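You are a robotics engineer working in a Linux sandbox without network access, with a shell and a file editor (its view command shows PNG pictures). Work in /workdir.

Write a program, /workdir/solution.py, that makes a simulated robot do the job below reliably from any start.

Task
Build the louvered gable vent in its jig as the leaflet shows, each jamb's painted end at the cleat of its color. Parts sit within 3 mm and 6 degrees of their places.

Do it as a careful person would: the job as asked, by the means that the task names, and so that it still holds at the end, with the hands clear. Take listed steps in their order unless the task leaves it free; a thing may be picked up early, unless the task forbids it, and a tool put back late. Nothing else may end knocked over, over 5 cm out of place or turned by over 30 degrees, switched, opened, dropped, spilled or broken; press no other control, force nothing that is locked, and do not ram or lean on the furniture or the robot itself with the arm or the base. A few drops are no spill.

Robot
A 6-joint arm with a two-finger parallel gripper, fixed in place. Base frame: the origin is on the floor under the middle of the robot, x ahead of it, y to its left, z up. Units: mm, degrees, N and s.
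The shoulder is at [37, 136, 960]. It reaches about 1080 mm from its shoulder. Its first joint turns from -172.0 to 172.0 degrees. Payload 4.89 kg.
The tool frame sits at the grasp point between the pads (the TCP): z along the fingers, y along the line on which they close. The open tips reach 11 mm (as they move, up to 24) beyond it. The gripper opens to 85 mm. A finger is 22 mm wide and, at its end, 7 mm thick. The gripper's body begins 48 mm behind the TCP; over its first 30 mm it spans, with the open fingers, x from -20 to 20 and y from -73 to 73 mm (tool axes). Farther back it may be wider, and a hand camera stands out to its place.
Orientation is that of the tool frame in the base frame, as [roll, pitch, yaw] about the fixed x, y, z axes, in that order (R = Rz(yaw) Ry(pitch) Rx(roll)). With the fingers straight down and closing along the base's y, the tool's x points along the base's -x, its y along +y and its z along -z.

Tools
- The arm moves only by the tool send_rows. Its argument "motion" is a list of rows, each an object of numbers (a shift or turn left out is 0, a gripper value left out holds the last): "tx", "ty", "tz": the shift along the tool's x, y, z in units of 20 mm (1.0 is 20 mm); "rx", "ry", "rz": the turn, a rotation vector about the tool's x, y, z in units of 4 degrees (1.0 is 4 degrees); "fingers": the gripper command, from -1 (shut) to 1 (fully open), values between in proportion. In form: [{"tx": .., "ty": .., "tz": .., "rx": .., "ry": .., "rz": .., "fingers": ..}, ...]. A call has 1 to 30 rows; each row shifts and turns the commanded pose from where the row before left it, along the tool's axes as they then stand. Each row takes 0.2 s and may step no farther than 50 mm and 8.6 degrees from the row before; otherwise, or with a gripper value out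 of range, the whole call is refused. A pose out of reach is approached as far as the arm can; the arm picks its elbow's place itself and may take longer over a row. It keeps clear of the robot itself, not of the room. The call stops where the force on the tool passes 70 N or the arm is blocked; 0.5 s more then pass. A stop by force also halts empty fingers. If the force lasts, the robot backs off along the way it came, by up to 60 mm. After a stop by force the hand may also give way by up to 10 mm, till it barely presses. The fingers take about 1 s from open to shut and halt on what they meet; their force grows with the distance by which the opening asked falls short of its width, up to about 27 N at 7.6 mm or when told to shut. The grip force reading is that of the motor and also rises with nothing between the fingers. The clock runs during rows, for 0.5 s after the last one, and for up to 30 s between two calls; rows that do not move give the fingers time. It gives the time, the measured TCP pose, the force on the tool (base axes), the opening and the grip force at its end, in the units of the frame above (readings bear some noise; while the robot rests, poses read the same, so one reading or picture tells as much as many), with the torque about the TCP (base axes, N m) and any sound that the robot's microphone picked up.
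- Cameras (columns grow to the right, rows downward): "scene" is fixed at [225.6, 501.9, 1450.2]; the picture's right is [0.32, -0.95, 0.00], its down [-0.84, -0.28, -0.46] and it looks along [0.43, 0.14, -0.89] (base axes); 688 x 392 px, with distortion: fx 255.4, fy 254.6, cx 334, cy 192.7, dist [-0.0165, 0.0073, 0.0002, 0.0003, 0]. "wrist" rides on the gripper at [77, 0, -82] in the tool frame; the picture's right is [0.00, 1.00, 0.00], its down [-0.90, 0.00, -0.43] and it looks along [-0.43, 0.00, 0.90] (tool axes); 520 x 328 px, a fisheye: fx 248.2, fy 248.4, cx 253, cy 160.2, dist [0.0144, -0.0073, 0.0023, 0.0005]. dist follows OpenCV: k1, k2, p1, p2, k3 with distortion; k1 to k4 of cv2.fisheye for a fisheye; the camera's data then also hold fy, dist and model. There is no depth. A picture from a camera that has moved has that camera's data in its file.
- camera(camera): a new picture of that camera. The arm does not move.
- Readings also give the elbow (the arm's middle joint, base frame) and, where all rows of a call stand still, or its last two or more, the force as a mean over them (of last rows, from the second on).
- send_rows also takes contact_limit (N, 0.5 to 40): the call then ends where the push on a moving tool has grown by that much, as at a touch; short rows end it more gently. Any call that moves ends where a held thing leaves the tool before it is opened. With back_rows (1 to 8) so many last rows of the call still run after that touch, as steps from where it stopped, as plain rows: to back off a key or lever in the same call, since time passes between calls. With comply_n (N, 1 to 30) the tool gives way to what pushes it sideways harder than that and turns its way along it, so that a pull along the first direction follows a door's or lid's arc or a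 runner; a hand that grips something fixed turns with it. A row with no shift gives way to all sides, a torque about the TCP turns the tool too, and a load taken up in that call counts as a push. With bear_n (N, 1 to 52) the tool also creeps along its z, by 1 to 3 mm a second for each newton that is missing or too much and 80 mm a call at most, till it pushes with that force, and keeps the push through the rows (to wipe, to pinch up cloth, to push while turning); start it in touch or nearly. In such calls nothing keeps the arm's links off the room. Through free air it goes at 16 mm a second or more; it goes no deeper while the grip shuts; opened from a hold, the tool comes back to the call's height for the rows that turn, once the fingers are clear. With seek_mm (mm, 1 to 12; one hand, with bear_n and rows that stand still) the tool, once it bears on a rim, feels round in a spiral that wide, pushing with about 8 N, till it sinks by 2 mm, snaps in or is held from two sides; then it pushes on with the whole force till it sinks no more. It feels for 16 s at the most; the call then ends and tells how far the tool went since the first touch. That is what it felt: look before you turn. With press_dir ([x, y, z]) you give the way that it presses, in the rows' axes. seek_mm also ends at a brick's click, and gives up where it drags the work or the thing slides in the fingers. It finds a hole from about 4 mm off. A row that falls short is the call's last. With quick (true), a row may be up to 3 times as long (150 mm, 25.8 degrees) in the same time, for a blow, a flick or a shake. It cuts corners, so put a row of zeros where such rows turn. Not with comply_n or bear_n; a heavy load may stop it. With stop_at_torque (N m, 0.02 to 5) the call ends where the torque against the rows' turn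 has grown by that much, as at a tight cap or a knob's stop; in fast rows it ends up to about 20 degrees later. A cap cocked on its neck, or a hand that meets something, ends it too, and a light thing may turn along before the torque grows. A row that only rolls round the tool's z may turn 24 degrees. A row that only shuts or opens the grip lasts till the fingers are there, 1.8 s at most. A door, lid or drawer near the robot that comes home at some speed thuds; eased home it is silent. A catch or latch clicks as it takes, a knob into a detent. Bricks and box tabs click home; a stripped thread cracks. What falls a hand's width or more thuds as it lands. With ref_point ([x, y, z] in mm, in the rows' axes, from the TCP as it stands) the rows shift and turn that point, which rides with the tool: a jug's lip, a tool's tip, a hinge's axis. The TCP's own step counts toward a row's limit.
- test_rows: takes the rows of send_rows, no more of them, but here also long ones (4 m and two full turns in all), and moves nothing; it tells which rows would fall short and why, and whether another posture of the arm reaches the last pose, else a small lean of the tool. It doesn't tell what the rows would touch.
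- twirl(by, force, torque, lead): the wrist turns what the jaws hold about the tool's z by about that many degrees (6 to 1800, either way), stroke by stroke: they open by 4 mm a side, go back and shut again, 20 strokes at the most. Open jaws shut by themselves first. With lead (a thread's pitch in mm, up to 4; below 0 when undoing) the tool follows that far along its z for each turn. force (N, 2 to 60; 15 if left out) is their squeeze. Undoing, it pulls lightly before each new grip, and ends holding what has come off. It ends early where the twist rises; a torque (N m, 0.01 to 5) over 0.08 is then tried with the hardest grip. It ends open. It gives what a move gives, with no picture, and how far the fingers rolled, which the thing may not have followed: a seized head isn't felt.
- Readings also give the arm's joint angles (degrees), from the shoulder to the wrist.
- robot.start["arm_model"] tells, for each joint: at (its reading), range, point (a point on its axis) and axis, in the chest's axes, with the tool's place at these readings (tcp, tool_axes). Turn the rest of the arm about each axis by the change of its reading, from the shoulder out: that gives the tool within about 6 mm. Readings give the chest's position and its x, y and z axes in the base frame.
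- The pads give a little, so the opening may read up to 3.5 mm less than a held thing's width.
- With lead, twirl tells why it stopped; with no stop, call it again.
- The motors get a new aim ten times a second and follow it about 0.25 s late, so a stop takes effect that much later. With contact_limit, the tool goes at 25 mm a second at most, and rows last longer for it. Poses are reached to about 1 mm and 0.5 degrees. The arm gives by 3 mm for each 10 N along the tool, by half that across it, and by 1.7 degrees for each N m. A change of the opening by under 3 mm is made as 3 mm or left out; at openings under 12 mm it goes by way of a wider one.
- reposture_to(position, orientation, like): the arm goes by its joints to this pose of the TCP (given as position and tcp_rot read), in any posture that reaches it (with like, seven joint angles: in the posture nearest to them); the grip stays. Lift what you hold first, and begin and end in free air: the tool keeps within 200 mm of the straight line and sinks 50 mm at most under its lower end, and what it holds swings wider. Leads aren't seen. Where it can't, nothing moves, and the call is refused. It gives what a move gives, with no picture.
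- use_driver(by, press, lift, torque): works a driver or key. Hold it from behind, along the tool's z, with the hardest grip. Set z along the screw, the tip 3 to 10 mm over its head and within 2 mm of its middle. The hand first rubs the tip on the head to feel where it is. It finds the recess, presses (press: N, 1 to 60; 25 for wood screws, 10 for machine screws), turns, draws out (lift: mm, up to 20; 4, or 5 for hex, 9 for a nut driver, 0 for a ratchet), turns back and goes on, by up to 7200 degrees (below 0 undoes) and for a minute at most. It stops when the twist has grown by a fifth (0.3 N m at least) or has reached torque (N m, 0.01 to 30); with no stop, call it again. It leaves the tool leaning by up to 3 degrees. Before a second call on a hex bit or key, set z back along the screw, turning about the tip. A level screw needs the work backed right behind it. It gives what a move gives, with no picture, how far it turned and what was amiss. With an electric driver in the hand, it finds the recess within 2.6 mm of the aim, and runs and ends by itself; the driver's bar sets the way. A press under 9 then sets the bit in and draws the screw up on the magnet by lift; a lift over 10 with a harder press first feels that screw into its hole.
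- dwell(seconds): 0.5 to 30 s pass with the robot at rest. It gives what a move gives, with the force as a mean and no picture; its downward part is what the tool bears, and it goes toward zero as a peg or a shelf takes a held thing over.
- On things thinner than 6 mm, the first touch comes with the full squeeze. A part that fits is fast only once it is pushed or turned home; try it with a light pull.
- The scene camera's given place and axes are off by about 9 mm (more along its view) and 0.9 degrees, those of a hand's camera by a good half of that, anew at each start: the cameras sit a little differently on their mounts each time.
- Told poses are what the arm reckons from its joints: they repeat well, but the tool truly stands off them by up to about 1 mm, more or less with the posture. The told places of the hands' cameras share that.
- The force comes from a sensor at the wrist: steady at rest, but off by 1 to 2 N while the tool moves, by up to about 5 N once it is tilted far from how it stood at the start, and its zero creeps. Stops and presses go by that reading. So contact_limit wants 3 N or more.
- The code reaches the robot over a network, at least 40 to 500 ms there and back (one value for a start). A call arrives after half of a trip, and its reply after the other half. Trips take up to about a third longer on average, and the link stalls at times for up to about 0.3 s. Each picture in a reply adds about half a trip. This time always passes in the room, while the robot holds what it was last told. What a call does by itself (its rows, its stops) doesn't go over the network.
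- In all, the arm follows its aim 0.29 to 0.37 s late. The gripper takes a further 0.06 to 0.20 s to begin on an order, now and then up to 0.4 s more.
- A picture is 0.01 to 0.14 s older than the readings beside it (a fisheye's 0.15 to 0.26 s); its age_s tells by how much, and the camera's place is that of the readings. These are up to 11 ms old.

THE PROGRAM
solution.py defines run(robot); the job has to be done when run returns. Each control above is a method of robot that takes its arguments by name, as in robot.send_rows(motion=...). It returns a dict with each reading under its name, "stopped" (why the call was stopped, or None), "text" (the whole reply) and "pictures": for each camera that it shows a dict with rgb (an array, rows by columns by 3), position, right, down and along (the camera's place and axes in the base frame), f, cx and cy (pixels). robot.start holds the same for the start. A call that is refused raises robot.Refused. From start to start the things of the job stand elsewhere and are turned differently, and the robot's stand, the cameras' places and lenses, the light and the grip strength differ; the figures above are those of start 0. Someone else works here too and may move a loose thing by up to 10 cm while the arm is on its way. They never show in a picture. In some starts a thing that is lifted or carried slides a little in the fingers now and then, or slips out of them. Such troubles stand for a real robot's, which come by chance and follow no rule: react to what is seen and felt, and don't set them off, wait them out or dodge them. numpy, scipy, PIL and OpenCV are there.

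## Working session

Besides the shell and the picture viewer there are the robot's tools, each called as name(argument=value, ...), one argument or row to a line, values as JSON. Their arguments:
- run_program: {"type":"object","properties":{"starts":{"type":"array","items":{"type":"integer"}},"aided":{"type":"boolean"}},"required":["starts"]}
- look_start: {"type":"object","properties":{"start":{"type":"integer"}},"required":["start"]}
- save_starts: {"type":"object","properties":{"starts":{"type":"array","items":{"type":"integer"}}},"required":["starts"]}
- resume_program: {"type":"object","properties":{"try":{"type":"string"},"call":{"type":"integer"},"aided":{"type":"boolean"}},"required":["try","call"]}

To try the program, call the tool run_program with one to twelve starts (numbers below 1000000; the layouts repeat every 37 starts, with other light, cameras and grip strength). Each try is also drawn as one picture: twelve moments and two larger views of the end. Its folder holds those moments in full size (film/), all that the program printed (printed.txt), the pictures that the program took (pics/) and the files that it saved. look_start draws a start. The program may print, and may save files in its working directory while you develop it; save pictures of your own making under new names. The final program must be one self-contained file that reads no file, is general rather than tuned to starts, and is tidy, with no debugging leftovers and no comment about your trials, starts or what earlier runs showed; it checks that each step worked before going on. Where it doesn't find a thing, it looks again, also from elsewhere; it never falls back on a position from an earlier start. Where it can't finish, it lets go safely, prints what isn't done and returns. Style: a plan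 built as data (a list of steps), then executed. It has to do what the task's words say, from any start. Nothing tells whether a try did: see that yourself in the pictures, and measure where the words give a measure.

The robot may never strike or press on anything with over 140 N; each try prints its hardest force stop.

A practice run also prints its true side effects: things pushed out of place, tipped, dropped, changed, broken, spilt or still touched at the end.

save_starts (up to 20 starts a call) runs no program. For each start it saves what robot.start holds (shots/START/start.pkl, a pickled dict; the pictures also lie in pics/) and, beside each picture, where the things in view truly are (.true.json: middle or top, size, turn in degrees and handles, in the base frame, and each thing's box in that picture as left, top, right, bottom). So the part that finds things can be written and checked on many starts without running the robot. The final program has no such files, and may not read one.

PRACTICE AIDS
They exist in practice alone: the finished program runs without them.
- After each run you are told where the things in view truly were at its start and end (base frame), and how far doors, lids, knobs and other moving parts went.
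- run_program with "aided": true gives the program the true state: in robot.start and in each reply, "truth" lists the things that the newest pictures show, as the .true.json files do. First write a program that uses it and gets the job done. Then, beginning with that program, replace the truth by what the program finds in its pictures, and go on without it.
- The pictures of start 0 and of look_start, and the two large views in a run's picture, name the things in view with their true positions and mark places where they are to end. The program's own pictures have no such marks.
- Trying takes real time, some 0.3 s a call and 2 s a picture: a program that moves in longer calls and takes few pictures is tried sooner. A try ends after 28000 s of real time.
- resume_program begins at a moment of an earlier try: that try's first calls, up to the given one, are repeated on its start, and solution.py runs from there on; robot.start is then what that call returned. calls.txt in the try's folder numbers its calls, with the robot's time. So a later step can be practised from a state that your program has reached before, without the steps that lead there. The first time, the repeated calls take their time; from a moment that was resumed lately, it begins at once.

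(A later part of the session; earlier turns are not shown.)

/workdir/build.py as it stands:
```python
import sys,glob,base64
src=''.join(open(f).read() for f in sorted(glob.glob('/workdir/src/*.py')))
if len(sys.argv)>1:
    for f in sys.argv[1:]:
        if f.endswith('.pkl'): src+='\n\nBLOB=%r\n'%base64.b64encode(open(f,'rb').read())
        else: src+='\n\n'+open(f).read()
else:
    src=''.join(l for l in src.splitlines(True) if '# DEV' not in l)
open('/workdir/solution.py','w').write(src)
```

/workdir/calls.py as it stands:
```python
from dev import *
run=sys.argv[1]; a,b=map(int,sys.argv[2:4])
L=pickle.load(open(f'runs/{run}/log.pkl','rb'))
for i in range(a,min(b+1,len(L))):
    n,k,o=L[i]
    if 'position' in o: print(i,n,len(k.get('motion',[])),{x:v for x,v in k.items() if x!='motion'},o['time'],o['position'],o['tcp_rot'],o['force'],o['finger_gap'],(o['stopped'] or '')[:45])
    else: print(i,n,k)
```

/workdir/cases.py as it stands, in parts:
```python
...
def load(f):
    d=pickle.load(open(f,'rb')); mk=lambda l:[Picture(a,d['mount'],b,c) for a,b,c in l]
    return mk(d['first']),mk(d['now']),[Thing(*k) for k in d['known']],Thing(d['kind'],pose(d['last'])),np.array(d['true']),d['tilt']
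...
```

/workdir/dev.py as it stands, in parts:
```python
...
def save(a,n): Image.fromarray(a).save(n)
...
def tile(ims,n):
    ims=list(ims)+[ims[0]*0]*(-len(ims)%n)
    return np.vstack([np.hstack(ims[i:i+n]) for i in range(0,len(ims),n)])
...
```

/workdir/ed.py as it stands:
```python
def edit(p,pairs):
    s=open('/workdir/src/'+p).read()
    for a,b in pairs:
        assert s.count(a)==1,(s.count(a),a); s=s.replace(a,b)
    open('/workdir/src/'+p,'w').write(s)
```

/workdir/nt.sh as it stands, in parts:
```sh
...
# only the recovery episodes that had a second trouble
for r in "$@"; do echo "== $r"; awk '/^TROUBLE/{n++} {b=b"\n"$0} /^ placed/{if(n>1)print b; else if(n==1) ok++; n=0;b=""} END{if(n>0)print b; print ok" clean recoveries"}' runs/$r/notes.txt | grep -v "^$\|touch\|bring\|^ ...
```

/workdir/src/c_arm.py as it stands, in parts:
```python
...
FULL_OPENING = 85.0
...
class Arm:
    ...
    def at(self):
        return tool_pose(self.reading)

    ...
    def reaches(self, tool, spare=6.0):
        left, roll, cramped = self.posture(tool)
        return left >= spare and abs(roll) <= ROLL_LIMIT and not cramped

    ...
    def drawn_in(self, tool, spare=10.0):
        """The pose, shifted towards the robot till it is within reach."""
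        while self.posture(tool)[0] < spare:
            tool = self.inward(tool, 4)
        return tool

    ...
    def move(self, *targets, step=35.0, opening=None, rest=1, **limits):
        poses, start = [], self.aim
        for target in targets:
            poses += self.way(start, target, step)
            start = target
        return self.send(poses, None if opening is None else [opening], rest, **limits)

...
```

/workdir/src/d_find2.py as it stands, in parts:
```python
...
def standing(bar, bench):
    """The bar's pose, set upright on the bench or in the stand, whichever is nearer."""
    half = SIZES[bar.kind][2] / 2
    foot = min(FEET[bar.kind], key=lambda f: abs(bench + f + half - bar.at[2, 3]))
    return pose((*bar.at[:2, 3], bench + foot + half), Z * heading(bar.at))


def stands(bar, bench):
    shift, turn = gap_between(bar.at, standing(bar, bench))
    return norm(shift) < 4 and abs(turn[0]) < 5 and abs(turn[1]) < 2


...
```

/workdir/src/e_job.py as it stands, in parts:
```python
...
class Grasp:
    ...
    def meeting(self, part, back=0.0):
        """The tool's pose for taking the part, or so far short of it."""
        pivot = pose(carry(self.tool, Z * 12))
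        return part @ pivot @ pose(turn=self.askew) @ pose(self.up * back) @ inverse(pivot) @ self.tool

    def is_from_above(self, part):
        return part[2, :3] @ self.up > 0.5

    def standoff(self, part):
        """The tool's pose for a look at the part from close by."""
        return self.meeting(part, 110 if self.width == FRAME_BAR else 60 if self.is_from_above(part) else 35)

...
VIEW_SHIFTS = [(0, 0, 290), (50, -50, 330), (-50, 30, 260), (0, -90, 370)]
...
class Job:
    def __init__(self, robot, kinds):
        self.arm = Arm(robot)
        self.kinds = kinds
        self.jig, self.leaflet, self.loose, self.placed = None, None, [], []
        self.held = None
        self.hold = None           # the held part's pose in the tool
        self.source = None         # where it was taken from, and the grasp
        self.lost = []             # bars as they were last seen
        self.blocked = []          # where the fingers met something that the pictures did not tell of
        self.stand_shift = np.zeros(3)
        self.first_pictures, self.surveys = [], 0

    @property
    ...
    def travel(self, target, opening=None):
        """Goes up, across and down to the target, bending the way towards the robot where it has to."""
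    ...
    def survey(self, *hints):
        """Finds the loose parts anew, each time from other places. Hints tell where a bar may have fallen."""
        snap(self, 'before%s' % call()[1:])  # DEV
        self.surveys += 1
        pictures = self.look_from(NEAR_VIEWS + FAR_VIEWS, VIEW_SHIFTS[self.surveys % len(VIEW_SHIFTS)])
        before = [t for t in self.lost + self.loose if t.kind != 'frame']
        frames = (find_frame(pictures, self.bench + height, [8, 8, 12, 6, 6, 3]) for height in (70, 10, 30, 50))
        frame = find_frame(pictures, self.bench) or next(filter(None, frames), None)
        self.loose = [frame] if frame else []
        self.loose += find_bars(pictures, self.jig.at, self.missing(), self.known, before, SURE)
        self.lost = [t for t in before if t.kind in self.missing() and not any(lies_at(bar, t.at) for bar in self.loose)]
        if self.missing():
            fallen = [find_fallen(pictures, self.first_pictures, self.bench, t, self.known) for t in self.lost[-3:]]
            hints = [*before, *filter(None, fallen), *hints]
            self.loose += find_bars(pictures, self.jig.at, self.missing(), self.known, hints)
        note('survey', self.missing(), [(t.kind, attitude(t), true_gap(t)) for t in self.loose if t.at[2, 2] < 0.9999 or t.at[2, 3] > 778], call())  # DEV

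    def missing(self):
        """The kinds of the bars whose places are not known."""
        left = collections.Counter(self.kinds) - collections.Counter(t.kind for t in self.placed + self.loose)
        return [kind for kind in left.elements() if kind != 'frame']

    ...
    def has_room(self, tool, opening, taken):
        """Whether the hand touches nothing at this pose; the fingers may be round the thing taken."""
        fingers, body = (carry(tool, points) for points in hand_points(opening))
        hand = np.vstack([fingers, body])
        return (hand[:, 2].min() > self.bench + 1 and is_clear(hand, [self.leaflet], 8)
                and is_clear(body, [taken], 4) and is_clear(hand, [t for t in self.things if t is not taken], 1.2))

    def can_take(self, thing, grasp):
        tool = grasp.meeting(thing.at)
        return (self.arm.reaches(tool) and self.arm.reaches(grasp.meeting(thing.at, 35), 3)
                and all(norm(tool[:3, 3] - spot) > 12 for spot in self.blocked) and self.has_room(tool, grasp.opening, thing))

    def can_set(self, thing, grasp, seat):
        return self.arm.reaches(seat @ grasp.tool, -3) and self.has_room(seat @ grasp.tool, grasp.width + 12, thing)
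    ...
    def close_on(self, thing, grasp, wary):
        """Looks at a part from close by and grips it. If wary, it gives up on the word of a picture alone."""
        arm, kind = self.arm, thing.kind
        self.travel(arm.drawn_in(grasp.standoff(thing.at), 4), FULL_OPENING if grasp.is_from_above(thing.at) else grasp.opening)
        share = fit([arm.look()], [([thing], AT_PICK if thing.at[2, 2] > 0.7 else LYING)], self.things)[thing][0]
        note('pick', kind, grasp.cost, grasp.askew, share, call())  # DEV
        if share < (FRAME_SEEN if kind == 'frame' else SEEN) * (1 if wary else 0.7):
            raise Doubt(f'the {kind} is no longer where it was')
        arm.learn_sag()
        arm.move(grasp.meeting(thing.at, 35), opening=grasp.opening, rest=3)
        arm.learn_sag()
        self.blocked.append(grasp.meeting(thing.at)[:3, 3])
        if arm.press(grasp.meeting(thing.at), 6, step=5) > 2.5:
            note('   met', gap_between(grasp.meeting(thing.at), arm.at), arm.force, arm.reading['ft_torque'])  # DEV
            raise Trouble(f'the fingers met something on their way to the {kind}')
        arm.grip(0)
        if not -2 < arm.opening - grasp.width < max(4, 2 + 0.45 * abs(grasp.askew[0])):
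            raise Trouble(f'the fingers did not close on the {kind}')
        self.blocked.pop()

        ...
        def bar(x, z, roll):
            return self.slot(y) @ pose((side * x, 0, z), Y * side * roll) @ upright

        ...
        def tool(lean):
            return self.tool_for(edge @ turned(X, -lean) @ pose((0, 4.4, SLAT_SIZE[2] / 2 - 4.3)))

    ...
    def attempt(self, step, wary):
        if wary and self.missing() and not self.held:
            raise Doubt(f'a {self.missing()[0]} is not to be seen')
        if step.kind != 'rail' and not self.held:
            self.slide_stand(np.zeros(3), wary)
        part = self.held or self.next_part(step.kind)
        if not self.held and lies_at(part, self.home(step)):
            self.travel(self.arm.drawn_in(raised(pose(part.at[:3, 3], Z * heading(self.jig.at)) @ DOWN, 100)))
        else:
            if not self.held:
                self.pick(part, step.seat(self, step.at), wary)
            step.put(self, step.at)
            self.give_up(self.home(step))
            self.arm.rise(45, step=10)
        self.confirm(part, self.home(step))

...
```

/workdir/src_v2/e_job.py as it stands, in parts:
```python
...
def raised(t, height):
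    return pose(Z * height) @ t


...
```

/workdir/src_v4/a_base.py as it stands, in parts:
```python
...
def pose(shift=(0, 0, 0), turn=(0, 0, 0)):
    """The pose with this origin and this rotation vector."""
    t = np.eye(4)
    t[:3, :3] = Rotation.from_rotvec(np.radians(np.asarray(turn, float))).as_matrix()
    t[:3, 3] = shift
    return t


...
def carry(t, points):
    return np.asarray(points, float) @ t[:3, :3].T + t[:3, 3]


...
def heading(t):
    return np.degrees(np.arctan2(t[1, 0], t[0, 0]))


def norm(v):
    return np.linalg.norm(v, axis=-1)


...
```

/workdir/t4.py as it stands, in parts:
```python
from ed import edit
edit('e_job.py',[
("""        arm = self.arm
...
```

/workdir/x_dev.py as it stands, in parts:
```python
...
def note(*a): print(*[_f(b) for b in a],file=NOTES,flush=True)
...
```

```bash
cd /workdir; grep -v "touch\|bring\|   end" runs/033_start160/notes.txt | sed -n '/rail at the bare\|pick rail/,$p' | cut -c1-200 | sed 's/; the commanded pose is now the measured one//' | sed -n '8,50p'
```

```text
pick rail 9.40 (0.00 0.00 0.00) 0.95 #227
   lifted 0.86 -6.12 14.8
TROUBLE the arm stopped in row 8: the held thing left the tool #234 0.00
   found rail 0.87 False
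survey () ((rail at (733.7 481.3 747.8) head 141 pitch 0 roll 90 )) #262
pick rail 27.3 (0.00 0.00 0.00) 0.80 #265
   laid 3.68 (0.88 43.5) (2.03 -0.42 0.16)  #276
pick rail 49.7 (-4.00 0.00 0.00) 0.92 #279
   lifted 0.89 1.00 15.1
 settle -0.64 (0.20 0.30 1.30)
 check (0.87 19.1) ((-2.31 0.09 0.00) (0.01 0.00 -0.23)) jig (0.08 0.02 0.34)  #289
   lower -0.27 (-0.10 -0.70 3.70)
   pat -1.06 (-0.20 -0.10 1.00)
 placed (0.95 36.9) (-0.95 91.5 31.0)  #304
pick slat 9.40 (0.00 0.00 0.00) 0.86 #306
   lifted 0.77 0.28 7.90
TROUBLE the arm stopped in row 8: the held thing left the tool #313 0.00
   found slat 0.85 False
survey () ((slat at (511.8 265.1 758.2) head 135 pitch 0 roll 53 )) #342
pick slat 57.4 (-16.0 0.00 0.00) 0.87 #345
   met ((-0.71 -0.65 -37.0) (-0.90 -0.07 -0.12)) (0.70 0.70 2.80) (0.07 -0.07 0.00)
TROUBLE the fingers met something on their way to the slat #347 30.2
   found slat 0.89 False
survey (slat) ((slat at (566.8 263.2 772.7) head 136 pitch 0 roll -7 )) #376
TROUBLE a slat is not to be seen #376 85.3
   found slat 0.89 False
survey (slat) ((slat at (567.1 263.1 771.7) head 137 pitch 0 roll -8 )) #404
TROUBLE a slat is not to be seen #404 85.3
   found slat 0.89 False
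survey (slat) ((slat at (566.9 263.3 772.2) head 136 pitch 0 roll -8 )) #432
pick slat 9.40 (0.00 0.00 0.00) 0.88 #435
   lifted 1.00 4.26 7.90
TROUBLE the arm stopped in row 4: the held thing left the tool #442 0.00
survey (slat) () #471
TROUBLE a slat is not to be seen #471 85.3
survey (slat) () #499
TROUBLE a slat is not to be seen #499 85.3
survey (slat) () #527
pick slat 9.40 (0.00 0.00 0.00) 0.92 #529
   lifted 0.89 2.39 7.90
 settle 0.05 (-0.10 0.30 0.50)
 check (0.83 15.7) ((-0.61 -0.30 0.00) (0.02 -0.00 -0.07)) jig (-0.19 -0.14 0.17)  #539
   pat -0.14 (-0.70 -0.80 0.70)
```

```bash
cd /workdir && cat dev.py | head -70; ls runs/033_start160 | head -30 | tr '\n' ' '; ls runs/033_start160/pics 2>/dev/null | wc -l; ls -la runs/033_start16[037]/log.pkl
```

```text
import glob, pickle, json, time, sys
exec(''.join(open(f).read() for f in sorted(glob.glob('/workdir/src/*.py'))))
exec(open('/workdir/x_dev.py').read())
from PIL import Image
def save(a,n): Image.fromarray(a).save(n)
def overlay(p,things,k=3,g=.7):
    im=cv2.resize((255*(p.data['rgb']/255.)**g).astype(np.uint8),None,fx=k,fy=k,interpolation=cv2.INTER_CUBIC)
    for t in things:
        e=Edges(p,t,things,3)
        if not e.count: continue
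        off,st=e.match(.8)
        for i,o,s,w in zip(e.index,off,st,e.weight):
            a,b=t.shape.pieces[i]; uv=(p.pixels(carry(t.at,[a*.7+b*.3,a*.3+b*.7]))+.5)*k-.5
            cv2.line(im,*[tuple((u*16).astype(int)) for u in uv],(0,255,0) if abs(o)<.9 and s>.02 else (255,0,255),1,cv2.LINE_AA,4)
    return im
def pics_of(run,mount):
    L=pickle.load(open(f'/workdir/runs/{run}/log.pkl','rb')); out=[]; r=L[0][2]
    for i,(n,k,o) in enumerate(L):
        if n=='camera':
            if k['camera']=='wrist': p=Picture(o['pictures']['wrist'],mount,tool_pose(r),r['finger_gap']); p.call=i; out.append(p)
        elif 'position' in o: r=o
    return out
def snap_of(run,name): return pickle.load(open(f'/workdir/runs/{run}/snap_{name}.pkl','rb'))
def tile(ims,n):
    ims=list(ims)+[ims[0]*0]*(-len(ims)%n)
    return np.vstack([np.hstack(ims[i:i+n]) for i in range(0,len(ims),n)])
JIGS=json.load(open('/workdir/jigs.json'))
def survey_of(run):
    L=pickle.load(open(f'/workdir/runs/{run}/log.pkl','rb')); s=int(run.split('start')[1])%37
    truth=[t for t in map(from_truth,json.load(open(f'/workdir/shots/{s}/pics/000_scene.true.json'))['things']) if t]
    return pics_of(run,np.eye(4)),Picture(L[0][2]['pictures']['scene'],np.eye(4)),pose((*JIGS[str(s)][:2],752),Z*JIGS[str(s)][2]),truth
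dec=_dec
def job_at(run,name):
    d=snap_of(run,name); job=Job.__new__(Job); arm=job.arm=Arm.__new__(Arm); arm.__dict__.update(d.pop('arm'))
    job.__dict__.update({k:dec(v) for k,v in d.items()}); return job
calls.txt film film.png log.pkl notes.txt pics printed.txt snap_1015.pkl snap_1043.pkl snap_1071.pkl snap_1099.pkl snap_1127.pkl snap_134.pkl snap_166.pkl snap_192.pkl snap_224.pkl snap_25.pkl snap_262.pkl snap_304.pkl snap_342.pkl snap_376.pkl snap_404.pkl snap_432.pkl snap_471.pkl snap_499.pkl snap_527.pkl snap_557.pkl snap_585.pkl snap_613.pkl snap_62.pkl 958
-rw-r--r-- 1 agent agent 256435844 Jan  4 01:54 runs/033_start160/log.pkl
-rw-r--r-- 1 agent agent  40306902 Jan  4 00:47 runs/033_start163/log.pkl
-rw-r--r-- 1 agent agent  66447171 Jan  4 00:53 runs/033_start167/log.pkl
```

```bash
cd /workdir && python calls.py 033_start160 309 316; python calls.py 033_start160 343 353; python - <<'E'
from dev import *
L=pickle.load(open('runs/033_start160/log.pkl','rb'))
ims=[]
for i in (314,315,344,345,348,349):
    if L[i][0]=='camera':
        p=list(L[i][2]['pictures'].values())[0]; ims.append(cv2.resize(p['rgb'],(780,470)))
save(tile(ims,2),'v.png')
E
```

```text
309 send_rows 2 {} 874.9 [545.1, 275.8, 797.8] [-179.9, 0.1, 134.6] [-0.2, -0.6, -0.2] 7.9 
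310 camera {'camera': 'wrist'}
311 send_rows 7 {} 878.0 [544.8, 276.0, 828.0] [-179.9, 0.1, 134.6] [-0.4, 0.0, -1.0] 7.9 
312 camera {'camera': 'wrist'}
313 send_rows 19 {} 881.1 [493.9, 379.0, 919.2] [-179.7, 0.1, 135.6] [-0.1, -0.7, -0.1] 0.0 stopped in row 8: the held thing left the too
314 camera {'camera': 'wrist'}
315 camera {'camera': 'scene'}
316 send_rows 2 {} 883.9 [493.8, 379.0, 919.2] [-179.7, 0.1, 135.6] [-0.2, -0.8, -0.3] 7.9 
343 send_rows 30 {} 989.4 [533.7, 320.3, 871.9] [-143.2, -0.2, 135.0] [0.2, -0.7, 0.2] 85.3 
344 send_rows 5 {} 991.4 [533.6, 320.2, 823.2] [-143.2, -0.2, 135.0] [0.2, -0.4, 0.3] 85.3 
345 camera {'camera': 'wrist'}
346 send_rows 4 {} 994.5 [524.9, 309.0, 805.7] [-143.7, -0.2, 134.8] [2.0, 0.7, 6.8] 29.9 
347 send_rows 9 {'contact_limit': 6} 995.9 [525.0, 308.9, 805.8] [-143.8, -0.2, 134.8] [0.7, 0.7, 2.8] 30.2 stopped in row 3: the force on the tool chang
348 camera {'camera': 'wrist'}
349 camera {'camera': 'scene'}
350 send_rows 2 {} 998.7 [525.8, 309.1, 807.5] [-143.2, -0.2, 134.7] [0.9, -1.2, 6.1] 38.2 
351 send_rows 6 {} 1001.0 [544.4, 328.7, 841.2] [-142.6, -0.3, 134.8] [0.5, -1.4, -0.1] 38.2 
352 send_rows 30 {} 1008.1 [638.6, 379.8, 914.4] [178.9, -9.8, -42.5] [-0.4, -0.4, -0.3] 85.3 
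353 send_rows 3 {} 1009.8 [638.4, 379.7, 914.5] [179.0, -9.8, -42.6] [-0.4, -0.4, 0.2] 85.3 
```

View /workdir/v.png

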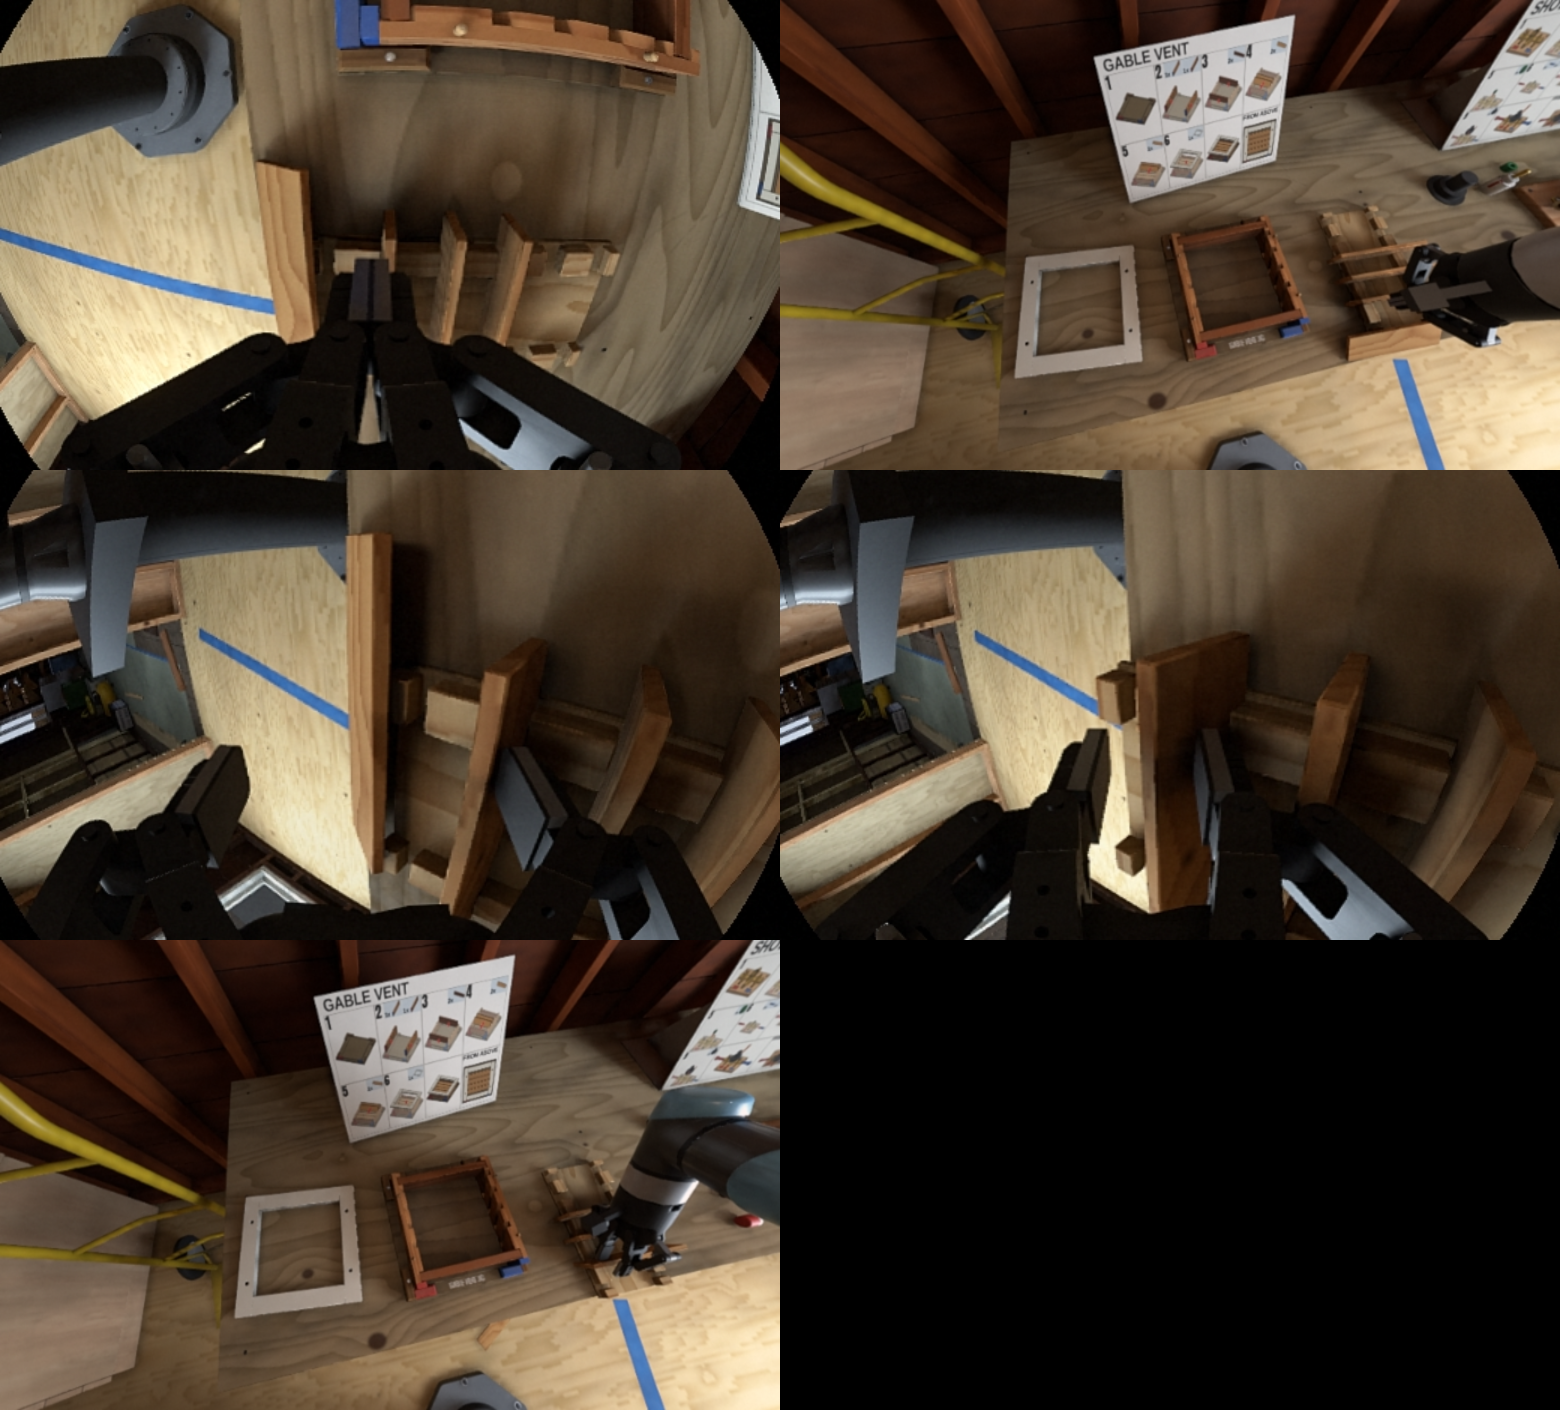

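```bash
cd /workdir && for s in 163 167; do grep -v "bring\|   end" runs/033_start$s/notes.txt | tac | sed '/^TROUBLE/q' | tac | cut -c1-170 | sed 's/; the commanded pose is now the measured one//' | head -9; done; python - <<'E'
from dev import *
import re
ims=[]
for s in (163,167):
    L=pickle.load(open(f'runs/033_start{s}/log.pkl','rb'))
    n=int(re.findall(r'TROUBLE.*#(\d+)',open(f'runs/033_start{s}/notes.txt').read())[-1])
    for i in (n-1,n+1,n+2):
        if L[i][0]=='camera':
            p=list(L[i][2]['pictures'].values())[0]; ims.append(cv2.resize(p['rgb'],(520,320)))
        else: ims.append(np.zeros((320,520,3),np.uint8))
save(tile(ims,3),'v.png')
E
df -h /workdir | tail -1
```

```text
TROUBLE the arm stopped in row 7: the held thing left the tool #233 0.00
   found slat 0.77 False
survey () ((slat at (874.2 245.3 769.5) head 154 pitch 2 roll -11 )) #261
pick slat 9.40 (0.00 0.00 0.00) 0.90 #263
   lifted 1.00 -1.57 8.10
    touch 13.0 (1.10 0.30 -0.70)
 settle -2.36 (1.00 0.40 -0.50)
 check (0.85 14.8) ((-1.06 0.20 0.00) (-0.01 0.00 -0.05)) jig (-0.63 0.21 0.44)  #276
   pat -1.37 (1.40 1.50 1.10)
TROUBLE the arm stopped in row 7: the held thing left the tool #340 0.00
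   found slat 0.73 False
survey () ((slat at (750.5 329.7 769.0) head 150 pitch 2 roll -10 )) #368
pick slat 9.40 (0.00 0.00 0.00) 0.60 #370
   lifted 0.97 1.46 8.00
    touch 13.2 (0.30 -0.10 0.50)
    touch 12.0 (0.40 -0.40 0.50)
 settle -3.31 (0.70 -0.80 0.80)
 check (0.82 16.9) ((0.87 0.02 -0.00) (-0.00 0.00 -0.07)) jig (0.68 0.01 0.27)  #384
/dev/vda        252G  7.9G   74G  10% /
```

View /workdir/v.png

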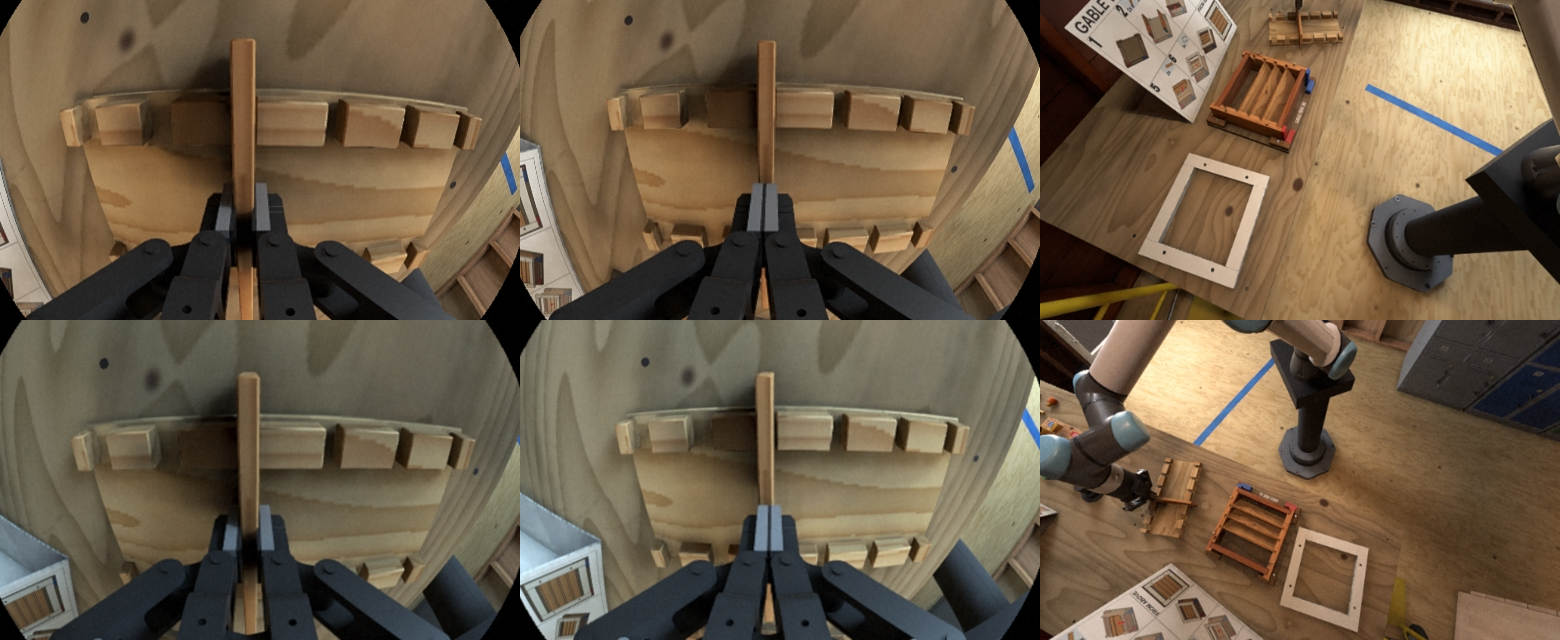

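```bash
cd /workdir && python calls.py 033_start163 262 272; python - <<'E'
from dev import *
ims=[]
for s,cs in ((163,(263,267,269)),(167,(370,374,376))):
    L=pickle.load(open(f'runs/033_start{s}/log.pkl','rb'))
    for i in cs:
        if L[i][0]=='camera':
            p=list(L[i][2]['pictures'].values())[0]; ims.append(cv2.resize(p['rgb'],(520,320)))
        else: ims.append(np.zeros((320,520,3),np.uint8))
save(tile(ims,3),'v.png')
E
```

```text
262 send_rows 28 {} 596.7 [848.1, 240.7, 854.7] [169.3, -1.7, 153.8] [0.2, 1.5, 0.3] 85.3 
263 camera {'camera': 'wrist'}
264 send_rows 4 {} 598.5 [849.9, 245.5, 829.8] [169.4, -1.7, 154.3] [0.7, 1.2, 0.3] 22.3 
265 send_rows 8 {'contact_limit': 6} 600.8 [852.1, 251.8, 796.0] [169.4, -1.7, 154.3] [-0.3, 1.2, 0.4] 22.3 
266 send_rows 2 {} 602.6 [851.9, 251.5, 796.3] [170.2, -1.8, 154.3] [-0.1, 0.2, 1.4] 8.4 
267 camera {'camera': 'wrist'}
268 send_rows 7 {} 605.0 [850.6, 246.3, 825.1] [169.6, -1.7, 154.3] [-0.1, 0.8, -1.8] 8.1 
269 camera {'camera': 'wrist'}
270 send_rows 19 {} 609.7 [641.9, 529.9, 900.4] [180.0, -0.5, 130.1] [0.3, 1.3, -0.4] 8.1 
271 send_rows 23 {'contact_limit': 4} 614.2 [641.8, 530.5, 859.0] [180.0, -0.7, 130.2] [1.1, 0.3, -0.7] 8.1 stopped in row 19: the force on the tool chan
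272 send_rows 7 {'contact_limit': 4} 615.5 [641.8, 530.7, 858.6] [179.8, -0.6, 130.3] [1.0, 0.4, -0.5] 8.1 stopped in row 3: the force on the tool chang
```

View /workdir/v.png

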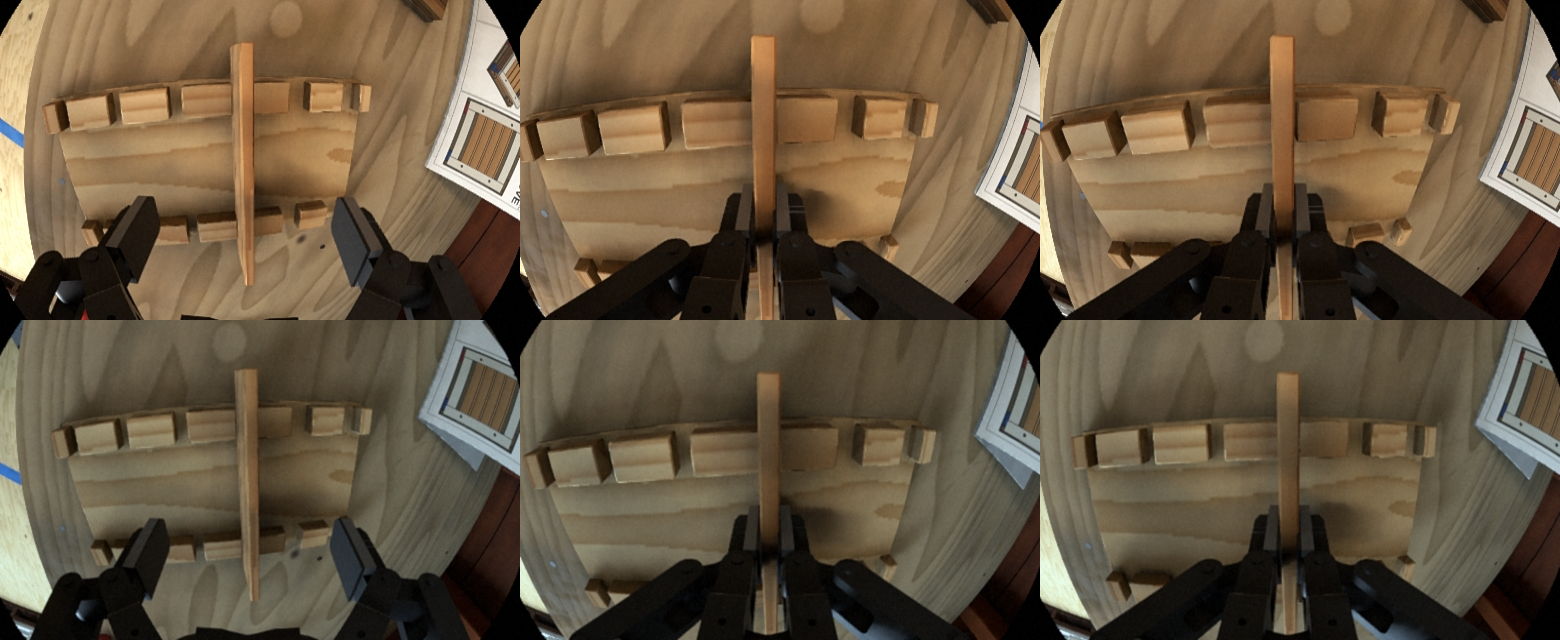

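```bash
cd /workdir && python - <<'E'
from ed import edit
edit('d_find2.py',[
('''    """The bar's pose, set upright on the bench or in the stand, whichever is nearer."""''','''    """The bar's pose, set upright under its top, on the bench or in the stand, whichever is nearer."""'''),
("return pose((*bar.at[:2, 3], bench + foot + half), Z * heading(bar.at))","return pose((*carry(bar.at, Z * 0.7 * half)[:2], bench + foot + half), Z * heading(bar.at))"),
("return norm(shift) < 4 and abs(turn[0]) < 5 and abs(turn[1]) < 2","return abs(shift[2]) < 4.5 and abs(turn[0]) < 14 and abs(turn[1]) < 3"),
])
edit('e_job.py',[
('''        tool = grasp.meeting(thing.at)
        return (self.arm.reaches(tool) and self.arm.reaches(grasp.meeting(thing.at, 35), 3)
                and all(norm(tool[:3, 3] - spot) > 12 for spot in self.blocked) and self.has_room(tool, grasp.opening, thing))
''','''        tool = grasp.meeting(thing.at)
        return (self.arm.reaches(tool) and self.arm.reaches(grasp.meeting(thing.at, 35), 3)
                and all(norm(tool[:3, 3] - spot) > 12 for spot in self.blocked)
                and all(self.has_room(grasp.meeting(thing.at, back), grasp.opening, thing) for back in range(0, 61, 10)))
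'''),
('''        self.travel(arm.drawn_in(grasp.standoff(thing.at), 4), FULL_OPENING if grasp.is_from_above(thing.at) else grasp.opening)
''','''        standoff = arm.drawn_in(grasp.standoff(thing.at), 4)
        roomy = all(self.has_room(raised(standoff, -5), gap, thing) for gap in np.linspace(grasp.opening, FULL_OPENING, 6))
        self.travel(standoff, FULL_OPENING if roomy and grasp.is_from_above(thing.at) else grasp.opening)
'''),
("arm.move(grasp.meeting(thing.at, 35), opening=grasp.opening, rest=3)","arm.move(arm.aim, grasp.meeting(thing.at, 35), step=15, opening=grasp.opening, rest=2)"),
("        self.first_pictures, self.surveys = [], 0\n","        self.first_pictures, self.surveys, self.surveys_in_vain = [], 0, 0\n"),
("        note('survey'","        self.surveys_in_vain = self.surveys_in_vain + 1 if self.missing() else 0\n        note('survey'"),
("if wary and self.missing() and not self.held:","if self.missing() and self.surveys_in_vain < len(VIEW_SHIFTS) and not self.held:"),
])
E
cat plan2.py; python build.py x_dev.py x_t.py; OMP_NUM_THREADS=1 timeout 560 python plan2.py | cut -c1-200 | tail -40
```

```text
from dev import *
leaf=pickle.load(open('leaf.pkl','rb'))
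class R: pass
def job_of(s):
    r=R(); r.start=pickle.load(open(f'shots/{s}/start.pkl','rb')); job=Job(r,[p.kind for p in PLAN])
    job.jig=Thing('jig',pose((*JIGS[str(s)][:2],752),Z*JIGS[str(s)][2])); job.leaflet=Thing('leaflet',leaf[s])
    job.loose=[t for t in map(from_truth,json.load(open(f'shots/{s}/pics/000_scene.true.json'))['things']) if t]
    return job
if __name__=='__main__':
  for s in (map(int,sys.argv[1:]) if sys.argv[1:] else range(37)):
    job=job_of(s); arm=job.arm; line=[]
    for st in PLAN:
        t=min((t for t in job.loose if t.kind==st.kind),key=lambda t:norm(t.at[:3,3]-arm.hub)); seat=st.seat(job,st.at)
        try:
            g,f=job.choose(t,seat) or (_ for _ in ()).throw(Trouble()); tilt=np.degrees(np.arcsin(g.tool[0,2]))
            if g.cost>14: line.append('%s c%d tilt%d al%d %s'%(st.kind,g.cost,tilt,g.tool[0,3],g.askew[[0,2]].astype(int)))
            spot=carry(seat,Z*25) if st.kind!='slat' else carry(job.slot(st.at),(0,27,45))
            pat=pose(spot+Z*24,Z*(heading(seat@f@g.tool@turned(Z,90))+90))@DOWN
            if not arm.reaches(pat) or not job.has_room(raised(pat,15),0,t): line.append('PAT '+st.name)
        except Trouble: line.append(st.kind+' NONE spare %d'%arm.posture(t.at@DOWN)[0])
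        job.loose.remove(t); t.at=seat if st.kind!='slat' else job.slot(st.at)@turned(X,-35)@pose(-Z*33); job.placed.append(t)
    if line: print(s,'; '.join(line),flush=True)
0 rail c39 tilt40 al3 [4 0]
1 PAT face frame
2 blue jamb c25 tilt0 al33 [4 0]; rail c67 tilt14 al-66 [12  0]
4 red jamb c40 tilt0 al-33 [-4  5]; rail c21 tilt-29 al-3 [0 0]
6 red jamb c40 tilt0 al-33 [0 9]; rail c21 tilt-29 al-3 [0 0]
7 rail c18 tilt19 al13 [0 0]
9 red jamb c28 tilt0 al-33 [ 0 -5]
10 rail c57 tilt0 al23 [-16   0]
13 PAT face frame
18 red jamb c40 tilt0 al-33 [ 0 -9]; blue jamb c19 tilt0 al-48 [0 0]
20 rail c33 tilt0 al23 [8 0]; rail c33 tilt-40 al11 [-4  0]
21 rail c57 tilt0 al23 [16  0]
25 blue jamb c25 tilt-29 al-13 [0 0]
26 rail c33 tilt0 al-23 [8 0]
31 rail c18 tilt19 al13 [0 0]
32 rail c21 tilt0 al23 [4 0]
33 rail c105 tilt0 al-53 [28  0]; PAT rail at the bare ends; slat c21 tilt40 al-11 [0 0]; PAT fourth slat
35 rail c115 tilt14 al-66 [-28   0]
```

```bash
cd /workdir && rm -rf runs/033_start*/pics runs/02[0-8]_*/pics; cp -r src src_v5; python build.py x_dev.py x_drop.py
```

```text
(no output)
```

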